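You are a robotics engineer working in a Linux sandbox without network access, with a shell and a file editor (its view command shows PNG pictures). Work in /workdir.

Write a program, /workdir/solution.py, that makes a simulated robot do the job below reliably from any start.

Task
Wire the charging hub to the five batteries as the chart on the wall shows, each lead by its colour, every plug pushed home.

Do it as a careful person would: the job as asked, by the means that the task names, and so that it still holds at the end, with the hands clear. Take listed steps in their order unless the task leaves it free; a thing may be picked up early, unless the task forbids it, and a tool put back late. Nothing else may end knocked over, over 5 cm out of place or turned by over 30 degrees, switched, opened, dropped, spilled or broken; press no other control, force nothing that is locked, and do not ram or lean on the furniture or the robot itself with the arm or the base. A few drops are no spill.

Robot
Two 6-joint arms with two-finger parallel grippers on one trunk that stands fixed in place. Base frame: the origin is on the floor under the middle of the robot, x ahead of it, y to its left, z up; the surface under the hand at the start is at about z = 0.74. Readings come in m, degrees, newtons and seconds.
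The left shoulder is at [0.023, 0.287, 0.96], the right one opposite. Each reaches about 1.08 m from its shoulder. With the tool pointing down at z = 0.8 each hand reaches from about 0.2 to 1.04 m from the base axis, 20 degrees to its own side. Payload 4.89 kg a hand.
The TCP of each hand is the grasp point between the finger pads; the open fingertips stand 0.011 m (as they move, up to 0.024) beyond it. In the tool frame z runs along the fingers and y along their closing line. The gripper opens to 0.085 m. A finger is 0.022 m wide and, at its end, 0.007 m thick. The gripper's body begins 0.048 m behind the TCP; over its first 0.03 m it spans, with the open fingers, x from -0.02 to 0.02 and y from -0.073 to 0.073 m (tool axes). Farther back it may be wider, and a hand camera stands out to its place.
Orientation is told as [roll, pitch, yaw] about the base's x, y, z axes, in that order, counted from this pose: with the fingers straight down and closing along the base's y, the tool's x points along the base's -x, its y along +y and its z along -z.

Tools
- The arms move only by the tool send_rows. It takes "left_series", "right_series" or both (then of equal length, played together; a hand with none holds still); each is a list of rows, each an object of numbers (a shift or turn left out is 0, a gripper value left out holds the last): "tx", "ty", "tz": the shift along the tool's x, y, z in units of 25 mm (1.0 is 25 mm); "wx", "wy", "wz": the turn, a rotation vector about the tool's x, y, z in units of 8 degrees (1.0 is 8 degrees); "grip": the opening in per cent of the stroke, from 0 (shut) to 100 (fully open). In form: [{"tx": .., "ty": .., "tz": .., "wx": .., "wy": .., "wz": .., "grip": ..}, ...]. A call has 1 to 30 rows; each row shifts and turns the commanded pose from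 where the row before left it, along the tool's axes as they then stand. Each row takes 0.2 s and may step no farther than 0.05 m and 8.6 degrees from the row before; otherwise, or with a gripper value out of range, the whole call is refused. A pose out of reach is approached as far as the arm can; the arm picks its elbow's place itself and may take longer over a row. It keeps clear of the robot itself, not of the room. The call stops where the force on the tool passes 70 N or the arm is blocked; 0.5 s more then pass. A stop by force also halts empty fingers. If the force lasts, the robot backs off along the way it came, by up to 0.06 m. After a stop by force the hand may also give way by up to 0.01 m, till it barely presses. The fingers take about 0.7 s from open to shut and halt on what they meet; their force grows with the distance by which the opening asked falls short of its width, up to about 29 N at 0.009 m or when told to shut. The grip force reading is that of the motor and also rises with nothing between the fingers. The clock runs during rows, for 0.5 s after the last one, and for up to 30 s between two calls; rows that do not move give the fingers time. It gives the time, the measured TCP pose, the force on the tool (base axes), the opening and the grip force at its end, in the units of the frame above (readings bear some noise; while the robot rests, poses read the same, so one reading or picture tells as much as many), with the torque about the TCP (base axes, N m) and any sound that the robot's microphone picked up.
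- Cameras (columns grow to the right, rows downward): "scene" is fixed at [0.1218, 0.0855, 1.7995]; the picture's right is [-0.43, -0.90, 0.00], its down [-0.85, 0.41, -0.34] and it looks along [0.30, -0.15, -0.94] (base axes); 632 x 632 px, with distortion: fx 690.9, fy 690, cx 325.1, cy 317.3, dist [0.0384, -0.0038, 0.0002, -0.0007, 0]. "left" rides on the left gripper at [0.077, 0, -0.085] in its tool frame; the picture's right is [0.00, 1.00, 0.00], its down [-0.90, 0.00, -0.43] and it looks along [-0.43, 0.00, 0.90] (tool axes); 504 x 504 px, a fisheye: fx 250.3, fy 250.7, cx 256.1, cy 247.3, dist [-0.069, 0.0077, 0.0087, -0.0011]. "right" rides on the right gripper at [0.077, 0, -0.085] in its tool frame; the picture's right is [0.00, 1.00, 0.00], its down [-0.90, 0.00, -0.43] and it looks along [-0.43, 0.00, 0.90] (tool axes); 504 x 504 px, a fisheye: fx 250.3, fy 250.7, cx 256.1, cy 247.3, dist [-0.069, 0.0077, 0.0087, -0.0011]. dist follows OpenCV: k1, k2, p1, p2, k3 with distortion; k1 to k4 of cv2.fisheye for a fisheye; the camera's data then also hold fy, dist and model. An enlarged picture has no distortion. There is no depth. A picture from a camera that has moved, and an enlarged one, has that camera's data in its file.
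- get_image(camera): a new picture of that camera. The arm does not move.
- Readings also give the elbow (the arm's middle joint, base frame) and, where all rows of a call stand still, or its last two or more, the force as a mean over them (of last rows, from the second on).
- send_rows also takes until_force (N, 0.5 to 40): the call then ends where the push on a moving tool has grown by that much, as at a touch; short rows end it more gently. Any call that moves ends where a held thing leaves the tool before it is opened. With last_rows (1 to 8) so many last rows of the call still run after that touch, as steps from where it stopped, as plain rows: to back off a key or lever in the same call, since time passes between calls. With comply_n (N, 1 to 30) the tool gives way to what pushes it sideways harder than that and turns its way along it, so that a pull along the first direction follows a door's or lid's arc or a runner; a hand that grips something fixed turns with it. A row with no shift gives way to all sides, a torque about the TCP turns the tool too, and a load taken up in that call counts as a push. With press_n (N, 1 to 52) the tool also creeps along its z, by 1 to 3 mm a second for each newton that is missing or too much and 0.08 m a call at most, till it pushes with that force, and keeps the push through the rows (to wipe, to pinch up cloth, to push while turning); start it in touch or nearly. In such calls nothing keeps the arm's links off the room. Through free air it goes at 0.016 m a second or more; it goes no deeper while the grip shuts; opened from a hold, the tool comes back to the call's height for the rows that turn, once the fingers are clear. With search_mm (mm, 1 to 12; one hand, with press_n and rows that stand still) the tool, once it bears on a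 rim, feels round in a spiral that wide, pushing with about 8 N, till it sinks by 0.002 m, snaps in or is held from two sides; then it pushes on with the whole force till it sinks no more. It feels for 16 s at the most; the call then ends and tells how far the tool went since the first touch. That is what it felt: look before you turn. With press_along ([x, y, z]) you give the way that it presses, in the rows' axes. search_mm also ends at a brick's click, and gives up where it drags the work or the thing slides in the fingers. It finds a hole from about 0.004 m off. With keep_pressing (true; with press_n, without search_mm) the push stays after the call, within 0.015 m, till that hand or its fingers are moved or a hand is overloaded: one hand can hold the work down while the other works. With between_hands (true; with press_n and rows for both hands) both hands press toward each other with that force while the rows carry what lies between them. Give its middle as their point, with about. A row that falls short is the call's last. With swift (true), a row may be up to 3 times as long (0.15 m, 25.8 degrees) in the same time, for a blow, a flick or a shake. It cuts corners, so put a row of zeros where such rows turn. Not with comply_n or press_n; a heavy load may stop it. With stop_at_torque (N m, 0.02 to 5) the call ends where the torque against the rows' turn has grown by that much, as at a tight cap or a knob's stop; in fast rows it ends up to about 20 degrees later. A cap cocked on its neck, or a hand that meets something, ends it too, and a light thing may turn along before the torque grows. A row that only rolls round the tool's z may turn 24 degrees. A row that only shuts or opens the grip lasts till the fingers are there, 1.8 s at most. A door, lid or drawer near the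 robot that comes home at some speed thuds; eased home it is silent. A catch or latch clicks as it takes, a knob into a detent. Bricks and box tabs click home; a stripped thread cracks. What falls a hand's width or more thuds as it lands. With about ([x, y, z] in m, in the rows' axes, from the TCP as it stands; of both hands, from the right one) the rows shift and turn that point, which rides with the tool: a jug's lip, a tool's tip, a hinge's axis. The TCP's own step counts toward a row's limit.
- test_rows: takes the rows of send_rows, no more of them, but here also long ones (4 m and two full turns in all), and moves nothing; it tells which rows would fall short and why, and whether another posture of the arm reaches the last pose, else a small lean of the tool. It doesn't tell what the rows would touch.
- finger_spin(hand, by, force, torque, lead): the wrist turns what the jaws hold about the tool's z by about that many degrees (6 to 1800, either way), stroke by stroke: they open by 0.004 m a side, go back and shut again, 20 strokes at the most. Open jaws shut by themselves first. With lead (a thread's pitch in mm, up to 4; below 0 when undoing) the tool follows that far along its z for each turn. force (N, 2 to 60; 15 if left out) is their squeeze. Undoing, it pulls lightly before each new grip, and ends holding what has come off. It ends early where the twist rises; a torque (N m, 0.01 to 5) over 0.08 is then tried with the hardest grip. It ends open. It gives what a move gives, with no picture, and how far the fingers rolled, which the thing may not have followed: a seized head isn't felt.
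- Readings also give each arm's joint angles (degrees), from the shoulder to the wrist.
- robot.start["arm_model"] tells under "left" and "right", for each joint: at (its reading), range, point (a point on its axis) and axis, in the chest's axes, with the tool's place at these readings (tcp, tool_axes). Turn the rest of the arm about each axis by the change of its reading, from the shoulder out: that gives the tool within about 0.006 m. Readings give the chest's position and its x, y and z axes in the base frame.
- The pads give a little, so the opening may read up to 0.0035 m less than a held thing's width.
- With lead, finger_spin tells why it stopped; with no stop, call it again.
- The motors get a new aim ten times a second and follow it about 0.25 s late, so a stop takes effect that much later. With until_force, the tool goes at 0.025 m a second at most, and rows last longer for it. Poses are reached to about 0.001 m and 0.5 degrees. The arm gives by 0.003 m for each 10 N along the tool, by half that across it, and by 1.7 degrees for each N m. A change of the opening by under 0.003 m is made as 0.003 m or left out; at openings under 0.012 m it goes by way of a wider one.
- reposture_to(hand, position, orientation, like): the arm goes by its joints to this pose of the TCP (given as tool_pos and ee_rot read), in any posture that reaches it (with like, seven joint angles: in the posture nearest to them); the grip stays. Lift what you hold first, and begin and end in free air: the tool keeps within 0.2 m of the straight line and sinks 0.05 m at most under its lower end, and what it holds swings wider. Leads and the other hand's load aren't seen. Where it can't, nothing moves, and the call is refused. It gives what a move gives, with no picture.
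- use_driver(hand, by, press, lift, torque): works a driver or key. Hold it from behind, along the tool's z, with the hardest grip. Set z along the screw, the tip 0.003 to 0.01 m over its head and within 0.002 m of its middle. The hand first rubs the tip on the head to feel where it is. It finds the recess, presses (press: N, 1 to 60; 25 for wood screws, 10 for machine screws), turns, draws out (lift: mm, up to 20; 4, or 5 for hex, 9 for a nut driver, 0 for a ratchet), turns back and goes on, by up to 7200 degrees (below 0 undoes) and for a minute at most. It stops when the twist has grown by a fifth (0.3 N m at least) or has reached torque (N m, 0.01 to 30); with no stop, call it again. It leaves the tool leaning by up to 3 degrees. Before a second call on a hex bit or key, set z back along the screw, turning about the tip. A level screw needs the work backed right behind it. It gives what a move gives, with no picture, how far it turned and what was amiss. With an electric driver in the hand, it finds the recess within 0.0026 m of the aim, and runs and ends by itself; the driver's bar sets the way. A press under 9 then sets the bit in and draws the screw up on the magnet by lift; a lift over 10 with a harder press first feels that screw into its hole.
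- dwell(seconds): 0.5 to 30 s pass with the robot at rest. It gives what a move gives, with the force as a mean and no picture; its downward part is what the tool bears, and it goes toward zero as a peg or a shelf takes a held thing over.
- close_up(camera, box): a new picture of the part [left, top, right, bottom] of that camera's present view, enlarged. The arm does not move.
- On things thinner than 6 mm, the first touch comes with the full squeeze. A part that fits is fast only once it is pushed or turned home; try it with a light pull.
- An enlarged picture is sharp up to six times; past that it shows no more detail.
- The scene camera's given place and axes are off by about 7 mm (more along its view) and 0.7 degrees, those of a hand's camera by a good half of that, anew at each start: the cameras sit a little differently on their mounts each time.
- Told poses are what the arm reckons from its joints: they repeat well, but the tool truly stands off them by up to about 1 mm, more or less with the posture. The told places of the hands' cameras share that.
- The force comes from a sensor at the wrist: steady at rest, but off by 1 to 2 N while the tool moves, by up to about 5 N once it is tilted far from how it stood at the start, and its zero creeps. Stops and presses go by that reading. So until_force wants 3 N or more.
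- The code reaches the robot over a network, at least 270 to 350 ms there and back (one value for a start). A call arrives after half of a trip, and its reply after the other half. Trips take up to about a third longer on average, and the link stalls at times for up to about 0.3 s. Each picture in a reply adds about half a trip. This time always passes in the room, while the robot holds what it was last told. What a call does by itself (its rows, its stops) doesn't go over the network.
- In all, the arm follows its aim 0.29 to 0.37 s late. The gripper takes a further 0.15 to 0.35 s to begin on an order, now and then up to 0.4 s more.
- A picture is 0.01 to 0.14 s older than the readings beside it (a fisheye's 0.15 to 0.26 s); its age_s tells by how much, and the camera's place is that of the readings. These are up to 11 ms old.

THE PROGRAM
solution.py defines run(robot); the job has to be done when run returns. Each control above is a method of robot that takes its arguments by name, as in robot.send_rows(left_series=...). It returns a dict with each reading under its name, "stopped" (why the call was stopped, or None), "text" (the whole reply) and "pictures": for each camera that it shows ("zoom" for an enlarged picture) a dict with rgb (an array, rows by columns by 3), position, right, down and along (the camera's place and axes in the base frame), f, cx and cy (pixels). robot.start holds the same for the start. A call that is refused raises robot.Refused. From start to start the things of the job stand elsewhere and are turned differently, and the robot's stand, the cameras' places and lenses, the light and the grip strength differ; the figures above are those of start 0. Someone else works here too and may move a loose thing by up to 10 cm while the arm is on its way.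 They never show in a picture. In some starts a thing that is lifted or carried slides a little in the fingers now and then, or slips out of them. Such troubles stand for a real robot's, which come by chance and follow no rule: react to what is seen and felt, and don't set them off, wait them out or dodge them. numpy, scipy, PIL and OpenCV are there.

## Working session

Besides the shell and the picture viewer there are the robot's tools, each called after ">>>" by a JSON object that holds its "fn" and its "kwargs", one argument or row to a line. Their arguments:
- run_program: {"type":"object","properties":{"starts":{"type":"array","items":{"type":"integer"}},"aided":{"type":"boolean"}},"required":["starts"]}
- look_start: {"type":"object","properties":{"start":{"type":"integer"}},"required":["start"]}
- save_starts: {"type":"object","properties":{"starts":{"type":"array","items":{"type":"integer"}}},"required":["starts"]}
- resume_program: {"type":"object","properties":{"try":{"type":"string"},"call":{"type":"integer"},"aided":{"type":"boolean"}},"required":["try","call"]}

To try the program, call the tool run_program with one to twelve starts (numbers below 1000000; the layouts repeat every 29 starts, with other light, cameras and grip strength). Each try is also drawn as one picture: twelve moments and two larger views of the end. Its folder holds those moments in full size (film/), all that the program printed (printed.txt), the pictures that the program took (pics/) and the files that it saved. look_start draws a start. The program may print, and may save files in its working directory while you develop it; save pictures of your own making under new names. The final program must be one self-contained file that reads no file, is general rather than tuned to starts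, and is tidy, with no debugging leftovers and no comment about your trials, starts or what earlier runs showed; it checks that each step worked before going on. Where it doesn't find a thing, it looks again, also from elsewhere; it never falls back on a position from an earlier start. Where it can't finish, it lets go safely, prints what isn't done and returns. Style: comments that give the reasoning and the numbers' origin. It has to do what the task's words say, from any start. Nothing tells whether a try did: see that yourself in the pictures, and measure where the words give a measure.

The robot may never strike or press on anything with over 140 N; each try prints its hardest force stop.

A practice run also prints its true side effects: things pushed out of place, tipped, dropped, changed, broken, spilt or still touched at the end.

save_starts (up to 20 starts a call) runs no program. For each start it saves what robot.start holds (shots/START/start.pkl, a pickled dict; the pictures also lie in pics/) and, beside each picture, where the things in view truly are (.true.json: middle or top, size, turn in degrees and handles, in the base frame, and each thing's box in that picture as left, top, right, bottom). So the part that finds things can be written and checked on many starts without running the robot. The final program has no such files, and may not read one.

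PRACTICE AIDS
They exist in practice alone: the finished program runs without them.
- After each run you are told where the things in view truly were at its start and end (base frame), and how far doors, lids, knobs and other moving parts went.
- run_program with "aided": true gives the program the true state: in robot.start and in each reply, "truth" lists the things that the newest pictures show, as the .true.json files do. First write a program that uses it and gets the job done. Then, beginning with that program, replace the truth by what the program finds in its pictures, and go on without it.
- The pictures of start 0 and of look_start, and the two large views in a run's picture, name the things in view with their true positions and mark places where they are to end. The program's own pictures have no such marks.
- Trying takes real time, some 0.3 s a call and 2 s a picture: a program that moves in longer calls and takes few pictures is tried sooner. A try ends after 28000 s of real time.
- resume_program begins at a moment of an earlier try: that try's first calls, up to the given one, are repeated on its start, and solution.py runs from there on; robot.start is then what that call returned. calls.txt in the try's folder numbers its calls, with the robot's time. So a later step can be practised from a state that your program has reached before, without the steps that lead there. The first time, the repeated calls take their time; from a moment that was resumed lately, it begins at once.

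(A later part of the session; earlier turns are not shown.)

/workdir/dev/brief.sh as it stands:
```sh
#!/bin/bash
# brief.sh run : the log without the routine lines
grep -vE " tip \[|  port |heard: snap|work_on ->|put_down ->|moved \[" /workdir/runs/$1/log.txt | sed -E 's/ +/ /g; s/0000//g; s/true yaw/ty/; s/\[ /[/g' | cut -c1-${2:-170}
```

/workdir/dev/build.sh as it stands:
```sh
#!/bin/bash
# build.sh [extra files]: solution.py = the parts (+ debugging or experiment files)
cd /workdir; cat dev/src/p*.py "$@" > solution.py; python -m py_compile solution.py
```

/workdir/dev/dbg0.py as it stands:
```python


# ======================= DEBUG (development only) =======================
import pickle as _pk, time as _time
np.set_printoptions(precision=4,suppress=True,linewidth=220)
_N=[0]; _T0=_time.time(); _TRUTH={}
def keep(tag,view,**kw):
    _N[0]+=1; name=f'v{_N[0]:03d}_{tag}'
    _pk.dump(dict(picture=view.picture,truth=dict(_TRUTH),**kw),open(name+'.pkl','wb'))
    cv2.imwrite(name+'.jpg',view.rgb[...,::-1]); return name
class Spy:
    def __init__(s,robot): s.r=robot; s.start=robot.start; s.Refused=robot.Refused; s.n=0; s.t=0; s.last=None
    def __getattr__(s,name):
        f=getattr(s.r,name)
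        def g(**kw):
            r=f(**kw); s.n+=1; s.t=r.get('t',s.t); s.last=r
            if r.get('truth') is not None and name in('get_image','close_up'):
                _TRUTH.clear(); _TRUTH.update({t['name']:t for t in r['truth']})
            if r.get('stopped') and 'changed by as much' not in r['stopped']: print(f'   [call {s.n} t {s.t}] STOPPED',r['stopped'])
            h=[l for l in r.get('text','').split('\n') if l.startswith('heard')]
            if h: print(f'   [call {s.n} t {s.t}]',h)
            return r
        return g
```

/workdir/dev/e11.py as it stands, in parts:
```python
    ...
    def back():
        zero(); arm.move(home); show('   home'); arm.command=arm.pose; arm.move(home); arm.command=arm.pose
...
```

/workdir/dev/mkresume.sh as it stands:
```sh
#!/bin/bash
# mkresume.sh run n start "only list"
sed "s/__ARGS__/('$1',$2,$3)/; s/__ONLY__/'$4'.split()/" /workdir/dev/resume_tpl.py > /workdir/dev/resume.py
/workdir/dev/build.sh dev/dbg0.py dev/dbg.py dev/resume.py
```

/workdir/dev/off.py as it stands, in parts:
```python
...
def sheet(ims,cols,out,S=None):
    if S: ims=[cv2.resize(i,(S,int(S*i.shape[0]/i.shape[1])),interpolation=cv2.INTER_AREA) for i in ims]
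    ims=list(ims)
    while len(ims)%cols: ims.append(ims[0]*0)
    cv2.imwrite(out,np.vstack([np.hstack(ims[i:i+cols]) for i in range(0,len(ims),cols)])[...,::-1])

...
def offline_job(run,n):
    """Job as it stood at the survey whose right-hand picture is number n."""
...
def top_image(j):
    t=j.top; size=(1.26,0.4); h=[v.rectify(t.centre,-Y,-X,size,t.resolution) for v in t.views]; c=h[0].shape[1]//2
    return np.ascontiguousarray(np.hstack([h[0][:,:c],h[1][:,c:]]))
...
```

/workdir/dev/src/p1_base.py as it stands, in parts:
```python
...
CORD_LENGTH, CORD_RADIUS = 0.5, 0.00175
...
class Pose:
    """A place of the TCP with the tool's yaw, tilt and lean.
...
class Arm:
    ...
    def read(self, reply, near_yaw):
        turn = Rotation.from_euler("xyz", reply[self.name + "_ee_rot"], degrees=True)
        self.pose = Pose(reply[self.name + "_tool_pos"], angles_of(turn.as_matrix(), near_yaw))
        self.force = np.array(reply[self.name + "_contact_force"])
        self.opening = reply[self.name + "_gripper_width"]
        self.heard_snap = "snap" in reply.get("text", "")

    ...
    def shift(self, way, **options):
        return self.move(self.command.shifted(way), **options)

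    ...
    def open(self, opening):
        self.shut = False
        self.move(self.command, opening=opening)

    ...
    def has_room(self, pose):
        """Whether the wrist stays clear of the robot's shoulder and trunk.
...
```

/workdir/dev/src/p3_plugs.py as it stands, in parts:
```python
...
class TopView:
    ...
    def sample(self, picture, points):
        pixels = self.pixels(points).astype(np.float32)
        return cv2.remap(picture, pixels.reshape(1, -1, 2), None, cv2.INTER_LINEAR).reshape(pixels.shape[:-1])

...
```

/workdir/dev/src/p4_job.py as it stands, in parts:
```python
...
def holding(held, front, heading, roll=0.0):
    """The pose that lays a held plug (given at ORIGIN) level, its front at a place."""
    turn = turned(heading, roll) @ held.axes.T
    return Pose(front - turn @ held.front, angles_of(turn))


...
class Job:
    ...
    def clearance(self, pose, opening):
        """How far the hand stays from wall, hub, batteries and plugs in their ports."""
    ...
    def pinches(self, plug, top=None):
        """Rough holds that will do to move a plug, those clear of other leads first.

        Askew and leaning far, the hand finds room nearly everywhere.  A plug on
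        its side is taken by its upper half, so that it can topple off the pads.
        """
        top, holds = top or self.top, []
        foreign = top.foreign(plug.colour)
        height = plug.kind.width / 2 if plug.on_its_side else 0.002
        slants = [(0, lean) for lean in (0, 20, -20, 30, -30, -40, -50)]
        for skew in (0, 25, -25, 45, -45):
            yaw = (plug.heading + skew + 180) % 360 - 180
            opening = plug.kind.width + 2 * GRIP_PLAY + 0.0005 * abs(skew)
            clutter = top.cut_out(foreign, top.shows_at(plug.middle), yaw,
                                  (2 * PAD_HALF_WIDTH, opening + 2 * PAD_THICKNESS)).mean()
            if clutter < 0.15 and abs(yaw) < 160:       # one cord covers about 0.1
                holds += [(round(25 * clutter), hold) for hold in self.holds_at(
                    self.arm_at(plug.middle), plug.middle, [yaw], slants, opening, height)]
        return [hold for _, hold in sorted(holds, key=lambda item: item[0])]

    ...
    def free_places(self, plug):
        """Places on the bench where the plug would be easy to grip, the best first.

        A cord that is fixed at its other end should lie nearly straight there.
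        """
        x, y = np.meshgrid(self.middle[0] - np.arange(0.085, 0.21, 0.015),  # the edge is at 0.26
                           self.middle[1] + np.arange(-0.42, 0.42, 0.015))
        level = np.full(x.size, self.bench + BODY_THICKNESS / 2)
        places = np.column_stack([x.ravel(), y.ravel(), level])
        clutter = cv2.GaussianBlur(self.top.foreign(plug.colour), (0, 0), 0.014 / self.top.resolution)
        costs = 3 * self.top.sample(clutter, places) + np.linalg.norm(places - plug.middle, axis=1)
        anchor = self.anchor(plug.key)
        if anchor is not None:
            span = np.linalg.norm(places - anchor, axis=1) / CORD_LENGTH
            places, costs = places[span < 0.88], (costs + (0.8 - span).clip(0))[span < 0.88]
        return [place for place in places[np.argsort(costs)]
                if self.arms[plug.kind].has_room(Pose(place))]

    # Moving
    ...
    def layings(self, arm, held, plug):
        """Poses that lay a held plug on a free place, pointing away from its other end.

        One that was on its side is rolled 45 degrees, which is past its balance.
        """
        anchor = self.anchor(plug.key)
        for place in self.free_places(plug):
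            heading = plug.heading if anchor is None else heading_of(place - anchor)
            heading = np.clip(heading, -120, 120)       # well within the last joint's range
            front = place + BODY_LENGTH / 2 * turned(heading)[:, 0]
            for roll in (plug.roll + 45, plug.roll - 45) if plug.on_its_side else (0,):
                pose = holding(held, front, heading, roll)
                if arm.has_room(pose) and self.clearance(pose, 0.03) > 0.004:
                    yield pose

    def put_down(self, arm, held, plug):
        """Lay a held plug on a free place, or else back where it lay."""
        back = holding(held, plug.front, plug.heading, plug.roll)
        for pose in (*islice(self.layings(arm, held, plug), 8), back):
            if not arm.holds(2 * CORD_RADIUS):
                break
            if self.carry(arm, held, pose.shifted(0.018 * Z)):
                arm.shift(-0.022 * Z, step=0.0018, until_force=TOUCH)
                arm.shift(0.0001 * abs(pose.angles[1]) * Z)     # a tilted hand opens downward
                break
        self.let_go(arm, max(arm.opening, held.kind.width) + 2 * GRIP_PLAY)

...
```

>>> {"fn": "resume_program", "kwargs": {
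  "try": "013_start23",
  "call": 105,
  "aided": true
}}

```text
start 23: the program crashed; ended at 245 s after 46 calls; force stops 0; side effects: none; picture: runs/020_start23/film.png
truly, at the start (base frame, m): red lead middle [0.413, -0.169, 0.742]; red wide plug middle [0.422, 0.105, 0.744], turned -2.0 degrees; red small plug middle [0.404, -0.442, 0.744], turned 178.0 degrees; blue lead middle [0.222, -0.16, 0.742]; blue wide plug middle [0.23, 0.114, 0.744], turned -3.0 degrees; blue small plug middle [0.215, -0.433, 0.744], turned 178.0 degrees; yellow lead middle [0.371, -0.038, 0.742]; yellow wide plug middle [0.392, 0.236, 0.744], turned -4.0 degrees; yellow small plug middle [0.35, -0.31, 0.744], turned 176.0 degrees; green lead middle [0.313, -0.196, 0.743]; green wide plug middle [0.247, 0.066, 0.745], turned 29.0 degrees; green small plug middle [0.337, -0.468, 0.744], turned -176.0 degrees; orange lead middle [0.291, -0.02, 0.742]; orange wide plug middle [0.324, 0.252, 0.744], turned -7.0 degrees; orange small plug middle [0.259, -0.291, 0.744], turned 173.0 degrees
truly, at the end (base frame, m): red lead middle [0.407, -0.169, 0.742]; red wide plug middle [0.395, 0.105, 0.744], turned 5.0 degrees; red small plug middle [0.404, -0.442, 0.744], turned 178.0 degrees; blue lead middle [0.222, -0.16, 0.742]; blue wide plug middle [0.23, 0.114, 0.744], turned -3.0 degrees; blue small plug middle [0.215, -0.433, 0.744], turned 178.0 degrees; yellow lead middle [0.342, -0.162, 0.751]; yellow wide plug middle [0.426, 0.045, 0.776], turned -90.0 degrees; yellow small plug middle [0.425, -0.377, 0.776], turned -90.0 degrees; green lead middle [0.305, -0.197, 0.743]; green wide plug middle [0.242, 0.068, 0.744], turned 11.0 degrees; green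 small plug middle [0.331, -0.468, 0.744], turned 180.0 degrees; orange lead middle [0.314, -0.208, 0.748]; orange wide plug middle [0.426, -0.031, 0.776], turned -90.0 degrees; orange small plug middle [0.348, -0.461, 0.744], turned -176.0 degrees
home 3 steps 0 drags 0 tows 0 putdowns 0 asides 0 snaps 0 pops 0 failedmoves 0 real 203
Traceback (most recent call last):
  File "solution.py", line 1688, in run
    _run2(R())
    ~~~~~^^^^^
  File "solution.py", line 1655, in run
    with contextlib.redirect_stdout(log): _run(robot)
                                          ~~~~^^^^^^^
  File "solution.py", line 1531, in run
    job.wire()
    ~~~~~~~~^^
  File "solution.py", line 1695, in _wire
    (arm,pose,opening),plug,_=found
    ^^^^^^^^^^^^^^^^^^^^^^^^^
TypeError: cannot unpack non-iterable NoneType object
```

```bash
cd /workdir && dev/brief.sh 020_start23 260 | sed -E 's/(survey v[0-9]+).*(oS\([^)]*\)).*/\1 \2/'; ls runs/020_start23 | grep jpg | tr '\n' ' '; python - <<'E'
exec(open('/workdir/dev/off.py').read())
ims=[]
for n in sorted(int(f.split('/')[-1][1:4]) for f in glob.glob('/workdir/runs/020_start23/v*_look_right.pkl')):
    j,l=offline_job('020_start23',n); ims.append(cv2.resize(top_image(j),None,fx=1.3,fy=1.3))
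sheet(ims,1,'v/a.png')
E
```

```text
 2 0.0 survey v002 oS(-171,-290,-93)
 5 178.9 loose v003_examine <orange small [269.1 -292.3 746.3] a[-94.2 -89.9 0.5]> 0.8800 err [-0.8 0.6 0.2] ty 124. tilt 90 (0.7400, 0.7530)
 8 185.6 touch_down -> 0.0005 right <[269.5 -286.7 772.8] [-94.2 0. 20. ]>
 9 187.3 close -> 0.0092 42.4000 z 9.3000
PLAN 0.355 -0.37 -95 0 clear 0.004236649488774613 room True span 0.3357227561566125
 12 191.7 carry -> True <[355.6 -364.4 789.6] [-95. -0.2 19.4]>
after opening {'name': 'orange small plug', 'centre': [0.355, -0.369, 0.746], 'size': [0.013, 0.009, 0.046], 'yaw': -85.0, 'tilt': 90, 'foot_top_z': [0.74, 0.753]}
 22 205.6 survey v007 oS(-88,-371,-78)
 25 211.2 loose v008_examine <orange small [353.2 -372. 746.1] a[-79.3 89.7 -0.1]> 0.8800 err [-1.2 1. 0.1] ty -111. tilt 90 (0.7400, 0.7530)
 28 217.9 touch_down -> -0.0005 right <[353.2 -372. 770.5] [-79.3 0. 0. ]>
 29 219.7 close -> 0.0092 42.9000 z 6.2000
PLAN 0.355 -0.46 -95 0 clear 0.040138206949338784 room True span 0.43094423553134337
 33 230.5 carry -> True <[355.1 -460.3 786.6] [-95. -0.2 0.1]>
after opening {'name': 'orange small plug', 'centre': [0.354, -0.461, 0.748], 'size': [0.013, 0.009, 0.046], 'yaw': -178.0, 'tilt': 90, 'foot_top_z': [0.74, 0.756]}
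 43 244.2 survey v012 oS(-96,-462,-87)
v001_look_left.jpg v002_look_right.jpg v003_examine.jpg v004__wire.jpg v005__wire.jpg v006_look_left.jpg v007_look_right.jpg v008_examine.jpg v009__wire.jpg v010__wire.jpg v011_look_left.jpg v012_look_right.jpg 
```

View /workdir/v/a.png

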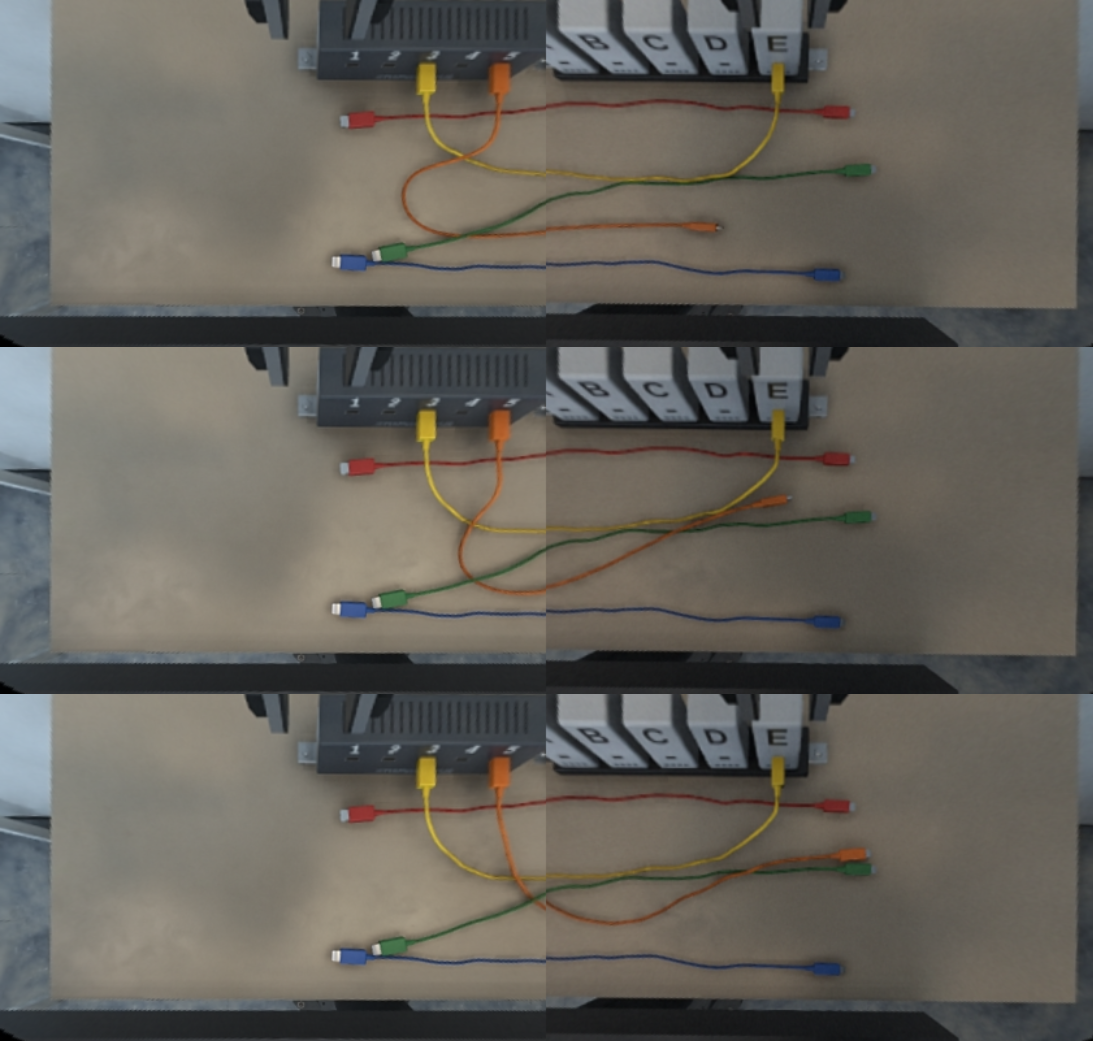

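```bash
cd /workdir && python - <<'E'
def sub(path, old, new):
    s=open(path).read(); assert s.count(old)==1, old
    open(path,'w').write(s.replace(old,new))
p4='dev/src/p4_job.py'
sub(p4,'''        Askew and leaning far, the hand finds room nearly everywhere.  A plug on
        its side is taken by its upper half, so that it can topple off the pads.
''','''        Askew and leaning far, the hand finds room nearly everywhere.  The
        fingertips stay 2 mm up, since they grow by that much as they shut.
''')
sub(p4,'''        height = plug.kind.width / 2 if plug.on_its_side else 0.002
''','')
sub(p4,'''[yaw], slants, opening, height)]''','''[yaw], slants, opening, 0.002)]''')
sub(p4,'''        A cord that is fixed at its other end should lie nearly straight there.
''','''        A cord that is fixed at its other end twists as it loops, and so rolls
        the plug over; drawn nearly straight, it turns the plug back.
''')
sub(p4,'''        costs = 3 * self.top.sample(clutter, places) + np.linalg.norm(places - plug.middle, axis=1)
        anchor = self.anchor(plug.key)
        if anchor is not None:
            span = np.linalg.norm(places - anchor, axis=1) / CORD_LENGTH
            places, costs = places[span < 0.88], (costs + (0.8 - span).clip(0))[span < 0.88]
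        return [place for place in places[np.argsort(costs)]
                if self.arms[plug.kind].has_room(Pose(place))]
''','''        arm, anchor = self.arms[plug.kind], self.anchor(plug.key)
        upright, tilted = (np.array([arm.has_room(Pose(place + ahead * X)) for place in places])
                           for ahead in (-0.015, 0.02))
        costs = (4 * self.top.sample(clutter, places) + 0.1 * ~upright
                 + np.linalg.norm(places - plug.middle, axis=1))
        costs[~(upright | tilted)] = np.inf
        if anchor is not None:
            span = np.linalg.norm(places - anchor, axis=1) / CORD_LENGTH
            costs += (3.0 if abs(plug.roll) > 12 else 0.7) * (0.86 - span).clip(0)
            costs[span > 0.92] = np.inf
        return places[np.argsort(costs)][:np.isfinite(costs).sum()]
''')
sub(p4,'''        """Poses that lay a held plug on a free place, pointing away from its other end.

        One that was on its side is rolled 45 degrees, which is past its balance.
        """
''','''        """Poses that lay a held plug on a free place, pointing away from its other end."""
''')
sub(p4,'''            for roll in (plug.roll + 45, plug.roll - 45) if plug.on_its_side else (0,):
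                pose = holding(held, front, heading, roll)
                if arm.has_room(pose) and self.clearance(pose, 0.03) > 0.004:
                    yield pose
''','''            poses = [holding(held, front, heading, held.roll + tilt) for tilt in (0, 12, -12)]
            yield from islice((pose for pose in poses if arm.has_room(pose)
                               and self.clearance(pose, 0.03) > 0.004), 1)
''')
sub(p4,'''                arm.shift(0.0001 * abs(pose.angles[1]) * Z)     # a tilted hand opens downward
''','')
sub(p4,'''holding(held, plug.front, plug.heading, plug.roll)''','''holding(held, plug.front, plug.heading, held.roll)''')
E
dev/mkresume.sh 013_start23 37 23 "oS" 
```

```text
(no output)
```

>>> {"fn": "resume_program", "kwargs": {
  "try": "013_start23",
  "call": 105,
  "aided": true
}}

```text
start 23: the program ran to its end; ended at 355 s after 105 calls; force stops 0; side effects: none; picture: runs/021_start23/film.png
truly, at the start (base frame, m): red lead middle [0.413, -0.169, 0.742]; red wide plug middle [0.422, 0.105, 0.744], turned -2.0 degrees; red small plug middle [0.404, -0.442, 0.744], turned 178.0 degrees; blue lead middle [0.222, -0.16, 0.742]; blue wide plug middle [0.23, 0.114, 0.744], turned -3.0 degrees; blue small plug middle [0.215, -0.433, 0.744], turned 178.0 degrees; yellow lead middle [0.371, -0.038, 0.742]; yellow wide plug middle [0.392, 0.236, 0.744], turned -4.0 degrees; yellow small plug middle [0.35, -0.31, 0.744], turned 176.0 degrees; green lead middle [0.313, -0.196, 0.743]; green wide plug middle [0.247, 0.066, 0.745], turned 29.0 degrees; green small plug middle [0.337, -0.468, 0.744], turned -176.0 degrees; orange lead middle [0.291, -0.02, 0.742]; orange wide plug middle [0.324, 0.252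, 0.744], turned -7.0 degrees; orange small plug middle [0.259, -0.291, 0.744], turned 173.0 degrees
truly, at the end (base frame, m): red lead middle [0.407, -0.169, 0.742]; red wide plug middle [0.395, 0.105, 0.744], turned 5.0 degrees; red small plug middle [0.404, -0.442, 0.744], turned 178.0 degrees; blue lead middle [0.221, -0.16, 0.742]; blue wide plug middle [0.23, 0.114, 0.744], turned -3.0 degrees; blue small plug middle [0.215, -0.433, 0.744], turned 178.0 degrees; yellow lead middle [0.342, -0.166, 0.753]; yellow wide plug middle [0.426, 0.045, 0.776], turned -90.0 degrees; yellow small plug middle [0.425, -0.377, 0.776], turned -90.0 degrees; green lead middle [0.305, -0.195, 0.743]; green wide plug middle [0.242, 0.07, 0.744], turned 13.0 degrees; green small plug middle [0.333, -0.466, 0.744], turned -176.0 degrees; orange lead middle [0.301, -0.182, 0.754]; orange wide plug middle [0.426, -0.031, 0.776], turned -90.0 degrees; orange small plug middle [0.425, -0.321, 0.776], turned -90.0 degrees
home 4 steps 9 drags 0 tows 1 putdowns 1 asides 3 snaps 1 pops 0 failedmoves 0 real 401
Stopped early: experiment over.
Not done: the red lead's wide plug is not home in its port.
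Not done: the red lead's small plug is not home in its port.
Not done: the green lead's wide plug is not home in its port.
Not done: the green lead's small plug is not home in its port.
Not done: the blue lead's wide plug is not home in its port.
Not done: the blue lead's small plug is not home in its port.
```

```bash
cd /workdir && dev/brief.sh 021_start23 200 | sed -E 's/(survey v[0-9]+).*(oS\([^)]*\)).*/\1 \2/' | head -40; dev/mkresume.sh 013_start27 74 27 ""
```

```text
 2 0.0 survey v002 oS(-171,-290,-93)
 2 0.0 work_on <orange small [269.6 -290.4 746. ] a[-93. 0. -0.]>
 5 178.9 loose v003_examine <orange small [268.6 -292.2 747.4] a[-95.2 85.2 -3.5]> 0.8600 err [-1.2 0.8 1.5] ty 124. tilt 90 (0.7400, 0.7530)
 8 184.5 survey v005 oS(-171,-290,-93)
 8 184.5 work_on <orange small [269.7 -290.4 746. ] a[-93. 0. -0.]>
 8 184.5 move_aside <orange small [269.7 -290.4 746. ] a[-93. 0. -0.]>
 11 190.4 loose v006_examine <orange small [269.2 -292.1 746.2] a[-94.2 -89.9 0.1]> 0.8800 err [-0.6 0.9 0.2] ty 124. tilt 90 (0.7400, 0.7530)
 14 197.3 touch_down -> -0. right <[269.5 -288. 768.3] [-94.2 0. 20. ]>
 15 199.1 close -> 0.0092 42.2000 z 4.4000
 16 200.8 put_down right <orange small [-3.4 0. -22.4] a[-0. -89.8 -19.7]> <orange small [269.2 -292.1 746.2] a[-94.2 -89.9 0.1]>
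 19 211.0 carry -> True <[356.3 -480.7 784.7] [-95.7 -0. 19.7]>
 22 217.5 move_aside -> True
 25 221.5 survey v008 oS(-88,-486,-87)
 25 221.5 work_on <orange small [352.8 -486.2 746. ] a[-87. 0. -0.]>
 28 227.3 loose v009_examine <orange small [354.6 -487.3 744.4] a[-87.8 -0. -0.8]> 0.8800 err [-0.5 1.7 0.4] ty -87. tilt 90 (0.7400, 0.7490)
 31 231.8 survey v011 oS(-88,-487,-87)
 31 231.8 work_on <orange small [353. -486.7 746. ] a[-87. 0. -0.]>
 31 231.8 move_aside <orange small [353. -486.7 746. ] a[-87. 0. -0.]>
 34 237.2 loose v012_examine <orange small [355.1 -487.5 744.4] a[-88. 0.7 1.5]> 0.8000 err [0. 1.5 0.4] ty -87. tilt 90 (0.7400, 0.7490)
 38 244.4 touch_down -> 0.0066 right <[355.1 -487.5 766. ] [-88. 0. 0.]>
 40 247.2 move_aside -> True
 43 251.0 survey v014 oS(-88,-487,-87)
 43 251.0 work_on <orange small [352.8 -486.6 746. ] a[-87. 0. -0.]>
 46 256.7 loose v015_examine <orange small [354.5 -487.4 744.4] a[-87.8 -0.1 -0. ]> 0.8800 err [-0.5 1.6 0.4] ty -87. tilt 90 (0.7400, 0.7490)
 49 261.3 survey v017 oS(-88,-487,-87)
 49 261.3 work_on <orange small [352.9 -486.8 746. ] a[-87. 0. -0.]>
 49 261.3 move_aside <orange small [352.9 -486.8 746. ] a[-87. 0. -0.]>
 52 266.6 loose v018_examine <orange small [355. -487.3 744.4] a[-87.8 0.7 0.9]> 0.8100 err [-0.1 1.7 0.4] ty -87. tilt 90 (0.7400, 0.7490)
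 56 274.4 touch_down -> 0.0062 right <[355. -487.3 766. ] [-87.8 0. 0. ]>
 58 277.2 move_aside -> True
 61 281.1 survey v020 oS(-88,-487,-87)
 61 281.1 work_on <orange small [352.8 -486.7 746. ] a[-87. 0. -0.]>
 64 286.9 loose v021_examine <orange small [354.7 -487.3 744.4] a[-87.8 0.1 -0.9]> 0.8800 err [-0.4 1.7 0.4] ty -87. tilt 90 (0.7400, 0.7490)
 67 291.4 survey v023 oS(-88,-487,-87)
 67 291.4 work_on <orange small [352.9 -487. 746. ] a[-87. 0. -0.]>
 67 291.4 tow <orange small [352.9 -487. 746. ] a[-87. 0. -0.]>
 73 302.6 touch_down -> 0.0003 right <[289.6 -251.1 764. ] [-71. 0. 0.]>
 74 304.4 close -> 0.0028 43. z 0.5000
 78 314.7 tow -> True
 81 318.7 survey v026 oS(-97,-421,-57)
```

>>> {"fn": "resume_program", "kwargs": {
  "try": "013_start27",
  "call": 275,
  "aided": true
}}

```text
start 27: the program ran to its end; ended at 564 s after 64 calls; force stops 0; side effects: none; picture: runs/022_start27/film.png
truly, at the start (base frame, m): red lead middle [0.421, 0.057, 0.742]; red wide plug middle [0.43, 0.332, 0.744], turned -2.0 degrees; red small plug middle [0.426, -0.215, 0.744], turned -172.0 degrees; blue lead middle [0.219, -0.081, 0.742]; blue wide plug middle [0.219, 0.194, 0.744], turned 0.0 degrees; blue small plug middle [0.219, -0.354, 0.744], turned -180.0 degrees; yellow lead middle [0.393, -0.028, 0.742]; yellow wide plug middle [0.361, 0.245, 0.744], turned 7.0 degrees; yellow small plug middle [0.425, -0.299, 0.744], turned -173.0 degrees; green lead middle [0.312, -0.176, 0.742]; green wide plug middle [0.291, 0.098, 0.744], turned 4.0 degrees; green small plug middle [0.332, -0.449, 0.744], turned -176.0 degrees; orange lead middle [0.263, 0.034, 0.742]; orange wide plug middle [0.277, 0.308, 0.744], turned -3.0 degrees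; orange small plug middle [0.249, -0.239, 0.744], turned 177.0 degrees
truly, at the end (base frame, m): red lead middle [0.327, -0.066, 0.754]; red wide plug middle [0.426, 0.121, 0.776], turned -90.0 degrees; red small plug middle [0.425, -0.265, 0.776], turned -90.0 degrees; blue lead middle [0.3, -0.062, 0.756]; blue wide plug middle [0.426, 0.083, 0.776], turned -90.0 degrees; blue small plug middle [0.425, -0.153, 0.776], turned -90.0 degrees; yellow lead middle [0.344, -0.164, 0.751]; yellow wide plug middle [0.427, 0.045, 0.776], turned -90.0 degrees; yellow small plug middle [0.425, -0.377, 0.776], turned -90.0 degrees; green lead middle [0.293, -0.11, 0.756]; green wide plug middle [0.426, 0.007, 0.776], turned -90.0 degrees; green small plug middle [0.425, -0.209, 0.776], turned -90.0 degrees; orange lead middle [0.301, -0.166, 0.754]; orange wide plug middle [0.427, -0.031, 0.776], turned -90.0 degrees; orange small plug middle [0.425, -0.321, 0.776], turned -90.0 degrees
home 10 steps 3 drags 0 tows 0 putdowns 1 asides 1 snaps 1 pops 0 failedmoves 1 real 1161
```

```bash
cd /workdir && dev/brief.sh 022_start27 200 | head -60
```

```text
 2 0.0 survey v002 real 889 bS(-224,-349,-90) 
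 2 0.0 work_on <blue small [218.2 -349.1 746.2] a[-90. 0. -0.]>
 4 0.0 survey v004 real 894 bS(-223,-349,-87) 
 4 0.0 work_on <blue small [218.5 -349.2 746.2] a[-87. 0. -0.]>
 4 0.0 move_aside <blue small [218.5 -349.2 746.2] a[-87. 0. -0.]>
 7 473.2 loose v005_examine <blue small [218.2 -350.9 744.5] a[-88.6 -0.4 0.6]> 0.8000 err [0.1 0.1 0.5] ty -88. tilt 90 (0.7400, 0.7490)
 10 478.9 touch_down -> -0.0001 right <[221.3 -343.7 768.5] [-113.6 0. 30. ]>
 11 480.5 close -> 0.0133 26. z 4.5000
 12 482.1 put_down right <blue small [-4.7 0. -25.2] a[-0. -0.1 -29.2]> <blue small [218.2 -350.9 744.5] a[-88.6 -0.4 0.6]>
 15 492.1 carry -> True <[313.5 -342.7 786.9] [-101.9 -0. 29.2]>
 18 498.8 move_aside -> True
 21 503.2 survey v007 real 997 bS(-130,-357,-87) 
 21 503.2 work_on <blue small [311.9 -356.9 746.2] a[-87. 0. -0.]>
 24 508.7 loose v008_examine <blue small [312.2 -357.7 744.6] a[-86.4 -0.6 -1.3]> 0.8700 err [0.1 -0.7 -1.4] ty -86. tilt 86 (0.7400, 0.7510)
 27 514.7 touch_down -> -0.0003 right <[314.5 -351.6 766.1] [-86.4 -7.2 0. ]>
 28 516.6 close -> 0.0137 26. z 1.9000
 29 518.2 plug_in right <blue small [5.4 -0. -21.7] a[0.2 3.2 -1. ]>
 32 524.1 carry -> True <[402.9 -151.6 797. ] [-0.5 -3.2 1.1]>
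 48 550.8 MOVE FAILED let_go right <[431. -150. 866.6] [-0.6 -4.4 2.4]> <[423.1 -149.5 865.2] [-0.5 -4.5 0.6]> [0.2 0.2 -0.2]
 48 550.8 plug_in -> True
 48 550.8 inspect
 60 555.0 inspect -> True
```

```bash
cd /workdir && wc -l dev/src/*.py && cat dev/src/p1_base.py
```

```text
  361 dev/src/p1_base.py
  136 dev/src/p2_station.py
  309 dev/src/p3_plugs.py
  730 dev/src/p4_job.py
 1536 total
"""Wire the charging hub to the five batteries as the chart on the wall shows.

The hands first find both rows of ports, which also calibrates their cameras,
and read the chart.  Then the program loops: it looks over the bench, picks the
plug that is best done next, frees it if need be, grips it, measures how it
sits in the fingers, pushes it home and checks that it is home.

Lengths are in metres, angles in degrees, forces in newtons.  Sizes of hub,
batteries and plugs are measured from enlarged pictures; sizes of the gripper
come from the robot's description.
"""
from collections import Counter, namedtuple
from dataclasses import dataclass, replace
from functools import lru_cache
from itertools import islice

import cv2
import numpy as np
from scipy.optimize import least_squares
from scipy.spatial.transform import Rotation

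X, Y, Z = np.eye(3)

# --- The robot ---------------------------------------------------------------
ROW_SHIFT, ROW_TURN = 0.025, 8.0    # units of a row
MAX_ROWS = 30
STROKE = 0.0853                     # opening at grip 100
FINGERTIP = 0.024                   # nearly shut fingers end this far beyond the TCP
PAD_HALF_WIDTH, PAD_THICKNESS = 0.011, 0.007
CAMERA_PLACE = np.array([0.077, 0.0, -0.085])
WRIST_DISTANCE = 0.24               # from the TCP back to the wrist's joints
# The nearly shut gripper, as felt by touch: height above the fingertips, how far
# it stands out there beyond a pad's face, and its half width along the tool's x.
GRIPPER_OUTLINE = ((0.0, 0.020, 0.039, 0.051, 0.072, 0.090),
                   (0.007, 0.015, 0.020, 0.032, 0.046, 0.055),
                   (0.011, 0.0145, 0.0145, 0.0145, 0.0175, 0.020))
FINGERS_DOWN = np.diag([-1.0, 1.0, -1.0])

# --- The things --------------------------------------------------------------
BENCH_GUESS = 0.74                  # as told; corrected once the ports are found
PORT_HEIGHT = 0.036                 # of every port's middle above the bench
WALL_DISTANCE = 0.16                # behind the ports
BODY_LENGTH, BODY_THICKNESS, BODY_ROUNDING = 0.030, 0.009, 0.002    # of both kinds of plug
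SLEEVE_LENGTH, SLEEVE_RADII = 0.010, (0.0037, 0.0025)
BLADE_THICKNESS = 0.004
CORD_LENGTH, CORD_RADIUS = 0.5, 0.00175

# A kind of plug, with the station that takes it.  The station is a box (length
# along the row, depth, height); a port is a frame round a hole, each given as
# (width, height), and shades are the grey levels of face, frame and hole.
Kind = namedtuple("Kind", "name hand width blade max_tilt labels pitch box frame hole shades")
WIDE = Kind("wide", "left", 0.017, 0.009, 10.0, "12345", 0.038, (0.220, 0.050, 0.062),
            (0.0143, 0.0070), (0.0130, 0.0057), (45, 100, 25))
SMALL = Kind("small", "right", 0.013, 0.006, 13.0, "ABCDE", 0.056, (0.266, 0.042, 0.084),
             (0.0110, 0.0055), (0.0097, 0.0042), (110, 75, 15))
KINDS = (WIDE, SMALL)

# Colours as log(R/G) + i log(B/G), counted from the bench's own colour, so that
# a camera's exposure and colour cast drop out.  GREY is anything colourless.
COLOURS = {"red": 0.74 + 0.08j, "orange": 0.49 - 0.42j, "yellow": 0.09 - 0.88j,
           "green": -0.55 - 0.28j, "blue": -0.44 + 0.61j}
GREY = -0.10 + 0.13j

# --- The way of working ------------------------------------------------------
GRIP_PLACE = 0.021      # pads' middle behind the body's front: 6 mm of room at the port
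GRIP_PLAY = 0.003       # on either side of a plug before the fingers shut
TRAVEL_HEIGHT = 0.125   # TCP above the bench: fingertips 17 mm above the batteries
NEAR_FACE = 0.065       # an upright hand can't grip a plug that lies nearer to the ports
TOUCH = 4.0             # the least force that the wrist tells from its noise, and a bit
MAX_TRIES = 16          # steps for one plug: a few ways of freeing it, and second tries


class GiveUp(Exception):
    """Something that the whole job needs could not be found."""


# --- Geometry ----------------------------------------------------------------
def unit(vector):
    return vector / max(np.linalg.norm(vector), 1e-9)


def turned(yaw, tilt=0.0, lean=0.0):
    """Axes (as columns) that head along yaw, rolled by tilt, nose up by lean."""
    return Rotation.from_euler("ZXY", [yaw, tilt, -lean], degrees=True).as_matrix()


def angles_of(axes, near_yaw=0.0):
    """The inverse of turned(), with the yaw taken within 180 of near_yaw."""
    yaw, tilt, pitch = Rotation.from_matrix(axes).as_euler("ZXY", degrees=True)
    return np.array([near_yaw + (yaw - near_yaw + 180) % 360 - 180, tilt, -pitch])


def heading_of(way):
    return np.degrees(np.arctan2(way[1], way[0]))


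def plane_grid(size, resolution):
    """Coordinates of the pixels of a centred picture: to the right, downward."""
    counts = np.round(np.array(size) / resolution / 2).astype(int)
    return np.meshgrid(*(np.arange(-n, n + 1) * resolution for n in counts))


class Pose:
    """A place of the TCP with the tool's yaw, tilt and lean.

    Yaw is where a held plug points, with the camera behind it.  Lean tips the
    top of the tool back toward the camera, tilt tips it to the right.
    """

    def __init__(self, position, angles=(0.0, 0.0, 0.0)):
        self.position = np.array(position, float)
        self.angles = np.array(angles, float)
        self.axes = turned(*self.angles) @ FINGERS_DOWN

    def shifted(self, shift):
        return Pose(self.position + shift, self.angles)

    def at_height(self, z):
        return self.shifted((z - self.position[2]) * Z)

    def point(self, local):
        return self.position + np.asarray(local) @ self.axes.T

    def gap(self, other):
        """A distance between poses, with a degree counted as a millimetre."""
        return (np.linalg.norm(self.position - other.position)
                + 0.001 * np.linalg.norm(self.angles - other.angles))


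ORIGIN = Pose((0.0, 0.0, 0.0))


def looking_at(target, distance, yaw, slant, tilt=0.0):
    """The pose whose camera sees the target at this slant from straight down.

    The target comes to lie 21 degrees off the tool's z: near the middle of the
    picture, and clear of the fingertips, which begin at 31.
    """
    pose = Pose(target, (yaw, tilt, slant - 21.0))
    sight = np.array([-np.sin(np.radians(21.0)), 0.0, np.cos(np.radians(21.0))])
    return pose.shifted(-pose.axes @ (CAMERA_PLACE + distance * sight))


# --- Pictures ----------------------------------------------------------------
class View:
    """A picture with its camera, put right by the error of the camera's mount."""

    def __init__(self, picture, mount_error, bench_chroma=0j):
        self.picture, self.rgb, self.bench_chroma = picture, picture["rgb"], bench_chroma
        told = np.array([picture["right"], picture["down"], picture["along"]])
        self.origin = picture["position"] + mount_error[:3] @ told
        self.axes = Rotation.from_rotvec(mount_error[3:]).as_matrix().T @ told
        self.focal = np.array([picture["f"], picture.get("fy", picture["f"])])
        self.centre = np.array([picture["cx"], picture["cy"]])

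    def project(self, points):
        local = (np.asarray(points) - self.origin) @ self.axes.T
        across, along = local[..., :2], local[..., 2:]
        if self.picture.get("model") == "fisheye":
            radius = np.maximum(np.linalg.norm(across, axis=-1, keepdims=True), 1e-9)
            angle = np.arctan2(radius, along)
            bent = angle * np.polyval([*self.picture["dist"][::-1], 1.0], angle ** 2)
            return across * bent / radius * self.focal + self.centre
        return across / np.maximum(along, 1e-6) * self.focal + self.centre

    def pixel_size(self, point):
        return np.linalg.norm(point - self.origin) / self.focal[0]

    def onto_plane(self, point, axis, level):
        """Where the line of sight through a point meets the plane axis . p = level."""
        sight = point - self.origin
        return self.origin + sight * (level - self.origin @ axis) / (sight @ axis)

    def rectify(self, centre, right, down, size, resolution):
        """The picture as if it were painted on a plane and seen square on."""
        a, b = plane_grid(size, resolution)
        pixels = self.project(centre + a[..., None] * right + b[..., None] * down)
        return cv2.remap(self.rgb, pixels.astype(np.float32), None, cv2.INTER_LINEAR)


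def chroma(rgb):
    log = np.log(rgb.astype(np.float32) + 8)    # the 8 tames the noise of dark parts
    return log[..., 0] - log[..., 1] + 1j * (log[..., 2] - log[..., 1])


def colour_strengths(rgb, bench_chroma):
    """For each lead colour a picture that is about 1 on it and 0 elsewhere."""
    tint = chroma(rgb) - bench_chroma
    references = np.array(list(COLOURS.values()), np.complex64)[:, None, None]
    nearest = (tint * np.conj(references / abs(references))).real.argmax(0)
    strength = np.minimum((tint / references).real, ((tint - GREY) / (references - GREY)).real)
    return {colour: np.where(nearest == i, strength[i].clip(0), 0).astype(np.float32)
            for i, colour in enumerate(COLOURS)}


def best_match(scores):
    """The highest score and its place (right, down) from the middle, in pixels."""
    row, column = np.unravel_index(scores.argmax(), scores.shape)
    place = np.array([column, row], float)
    for axis, line, index in ((0, scores[row], column), (1, scores[:, column], row)):
        if 0 < index < len(line) - 1:
            before, peak, after = line[index - 1:index + 2]
            place[axis] += 0.5 * (before - after) / min(before - 2 * peak + after, -1e-9)
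    return float(scores[row, column]), place - (np.array(scores.shape[::-1]) - 1) / 2


# --- Arms --------------------------------------------------------------------
class Arm:
    """One arm with its gripper and camera.

    pose is what the arm last reported.  command is where it has been sent,
    which is what rows count from; the two differ while the tool presses.
    """

    def __init__(self, robot, name):
        self.robot, self.name = robot, name
        self.side = 1 if name == "left" else -1
        self.shoulder = np.add(robot.start["chest position"],
                               robot.start["arm_model"][name]["point"][0])
        self.mount_error = np.zeros(6)
        self.bench_chroma = 0j
        self.shut = False
        self.read(robot.start, 0.0)
        self.command = self.pose
        lens = robot.start["pictures"][name]
        self.lens_axes = np.array([lens["right"], lens["down"], lens["along"]]) @ self.pose.axes

    def read(self, reply, near_yaw):
        turn = Rotation.from_euler("xyz", reply[self.name + "_ee_rot"], degrees=True)
        self.pose = Pose(reply[self.name + "_tool_pos"], angles_of(turn.as_matrix(), near_yaw))
        self.force = np.array(reply[self.name + "_contact_force"])
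        self.opening = reply[self.name + "_gripper_width"]
        self.heard_snap = "snap" in reply.get("text", "")

    def follow(self, reply, poses):
        """Take in the reply to rows that led through the poses; true if it got there."""
        start, goal = self.command, poses[-1]
        self.read(reply, poses[len(poses) // 2].angles[0])
        miss = self.pose.position - goal.position
        arrived = (np.linalg.norm(miss) < 0.008
                   and max(abs(self.pose.angles - goal.angles)) < 3 and not reply["stopped"])
        if reply["stopped"] and "lies on the row's line" in reply["stopped"]:
            nearest = min([start, *poses], key=lambda pose: pose.gap(self.pose))
            line = unit(goal.position - start.position)
            self.command = nearest.shifted(line * (line @ (self.pose.position - nearest.position)))
        elif arrived and np.linalg.norm(self.force) > 3:
            self.command = goal
        elif arrived and goal.gap(self.pose) < 0.003:
            # Half of a small miss is the arm's scatter, half an error of this bookkeeping.
            self.command = Pose(goal.position + miss / 2, (goal.angles + self.pose.angles) / 2)
        else:       # stopped, or out of reach: the robot counts on from where the tool is
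            self.command = self.pose
        return arrived

    def steps(self, path, step=0.045, swing=7.0):
        """The path cut into poses that are no more than a row apart."""
        poses = []
        for start, goal in zip([self.command, *path], path):
            way, turn = goal.position - start.position, goal.angles - start.angles
            count = int(max(np.linalg.norm(way) / step, np.linalg.norm(turn) / swing)) + 1
            poses += [Pose(start.position + share * way, start.angles + share * turn)
                      for share in np.arange(1, count + 1) / count]
        return poses

    def rows(self, poses):
        rows = []
        for last, pose in zip([self.command, *poses], poses):
            shift = (pose.position - last.position) @ last.axes / ROW_SHIFT
            turn = Rotation.from_matrix(last.axes.T @ pose.axes).as_rotvec(degrees=True) / ROW_TURN
            rows.append(dict(zip(("tx", "ty", "tz", "wx", "wy", "wz"), map(float, (*shift, *turn)))))
        return rows

    def move(self, *path, opening=None, step=0.045, **options):
        """Go through the poses; true if the arm got to the last one."""
        return play({self: self.steps(path, step)}, opening, **options)

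    def shift(self, way, **options):
        return self.move(self.command.shifted(way), **options)

    def relax(self):
        """Stop pressing on whatever the tool touches."""
        if np.linalg.norm(self.force) > TOUCH:
            self.move(self.pose)

    def open(self, opening):
        self.shut = False
        self.move(self.command, opening=opening)

    def close(self):
        self.shut = True
        self.move(self.command, opening=0.0)

    def holds(self, width):
        """Whether something at least about that wide keeps the shut fingers apart."""
        return self.shut and self.opening > width - 0.0015

    def has_room(self, pose):
        """Whether the wrist stays clear of the robot's shoulder and trunk.

        The limits are those at which test_rows begins to refuse; this is only
        a quick filter, and can_reach has the last word.
        """
        wrist = pose.point([0.0, 0.0, -WRIST_DISTANCE])
        return 0.278 < np.hypot(*(wrist - self.shoulder)[:2]) < 0.74 and wrist[0] > 0.225

    def can_reach(self, *path):
        rows = self.rows(self.steps(path, 0.15, 30.0))
        reply = self.robot.test_rows(**{self.name + "_series": rows})
        return not any("fall short" in key for key in reply)

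    def look(self):
        picture = self.robot.get_image(camera=self.name)["pictures"][self.name]
        return View(picture, self.mount_error, self.bench_chroma)

    def zoom(self, point, radius):
        """An enlarged picture of all that lies within the radius of a point."""
        right, down, along = self.lens_axes @ self.pose.axes.T
        lens = dict(self.robot.start["pictures"][self.name], right=right, down=down,
                    along=along, position=self.pose.point(CAMERA_PLACE))
        view = View(lens, self.mount_error)
        half = np.clip(radius / view.pixel_size(point), 42, 200)    # 42 px: six times
        middle = np.clip(view.project(point), half, view.rgb.shape[0] - half)
        box = [int(v) for v in (*(middle - half), *(middle + half))]
        picture = self.robot.close_up(camera=self.name, box=box)["pictures"]["zoom"]
        return View(picture, self.mount_error, self.bench_chroma)


def play(steps, opening=None, **options):
    """Lead one or both arms through their poses; true if they all got there."""
    count = max(map(len, steps.values()))
    for first in range(0, count, MAX_ROWS):
        numbers = range(first, min(first + MAX_ROWS, count))
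        part = {arm: [poses[min(n, len(poses) - 1)] for n in numbers] for arm, poses in steps.items()}
        series = {arm.name + "_series": arm.rows(poses) for arm, poses in part.items()}
        if opening is not None:
            for rows in series.values():
                rows[0]["grip"] = float(np.clip(100 * opening / STROKE, 0, 100))
        reply = next(iter(steps)).robot.send_rows(**series, **options)
        if not all([arm.follow(reply, poses) for arm, poses in part.items()]):
            return False
    return True


def move_together(paths, opening=None):
    return play({arm: arm.steps(path) for arm, path in paths.items()}, opening)


def gripper_points(opening):
    """Points on the fingers, their links, the camera and the wrist, in the tool's axes."""
    heights = np.linspace(0, GRIPPER_OUTLINE[0][-1], 13)
    across = np.interp(heights, GRIPPER_OUTLINE[0], GRIPPER_OUTLINE[1]) + opening / 2
    along = np.interp(heights, GRIPPER_OUTLINE[0], GRIPPER_OUTLINE[2])
    fingers = [(i * x, j * y, FINGERTIP - h) for h, x, y in zip(heights, along, across)
               for i in (-1, 0, 1) for j in np.linspace(-1, 1, 9)]
    camera = [(x, y, -0.072) for x in (0.055, 0.085, 0.115) for y in (-0.022, 0.0, 0.022)]
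    wrist = [(radius * np.cos(phase), radius * np.sin(phase), -back)
             for back, radius in ((0.09, 0.045), (0.12, 0.045), (0.15, 0.05), (WRIST_DISTANCE, 0.09))
             for phase in np.radians(range(0, 360, 30))]
    return np.array(fingers + camera + wrist)
```

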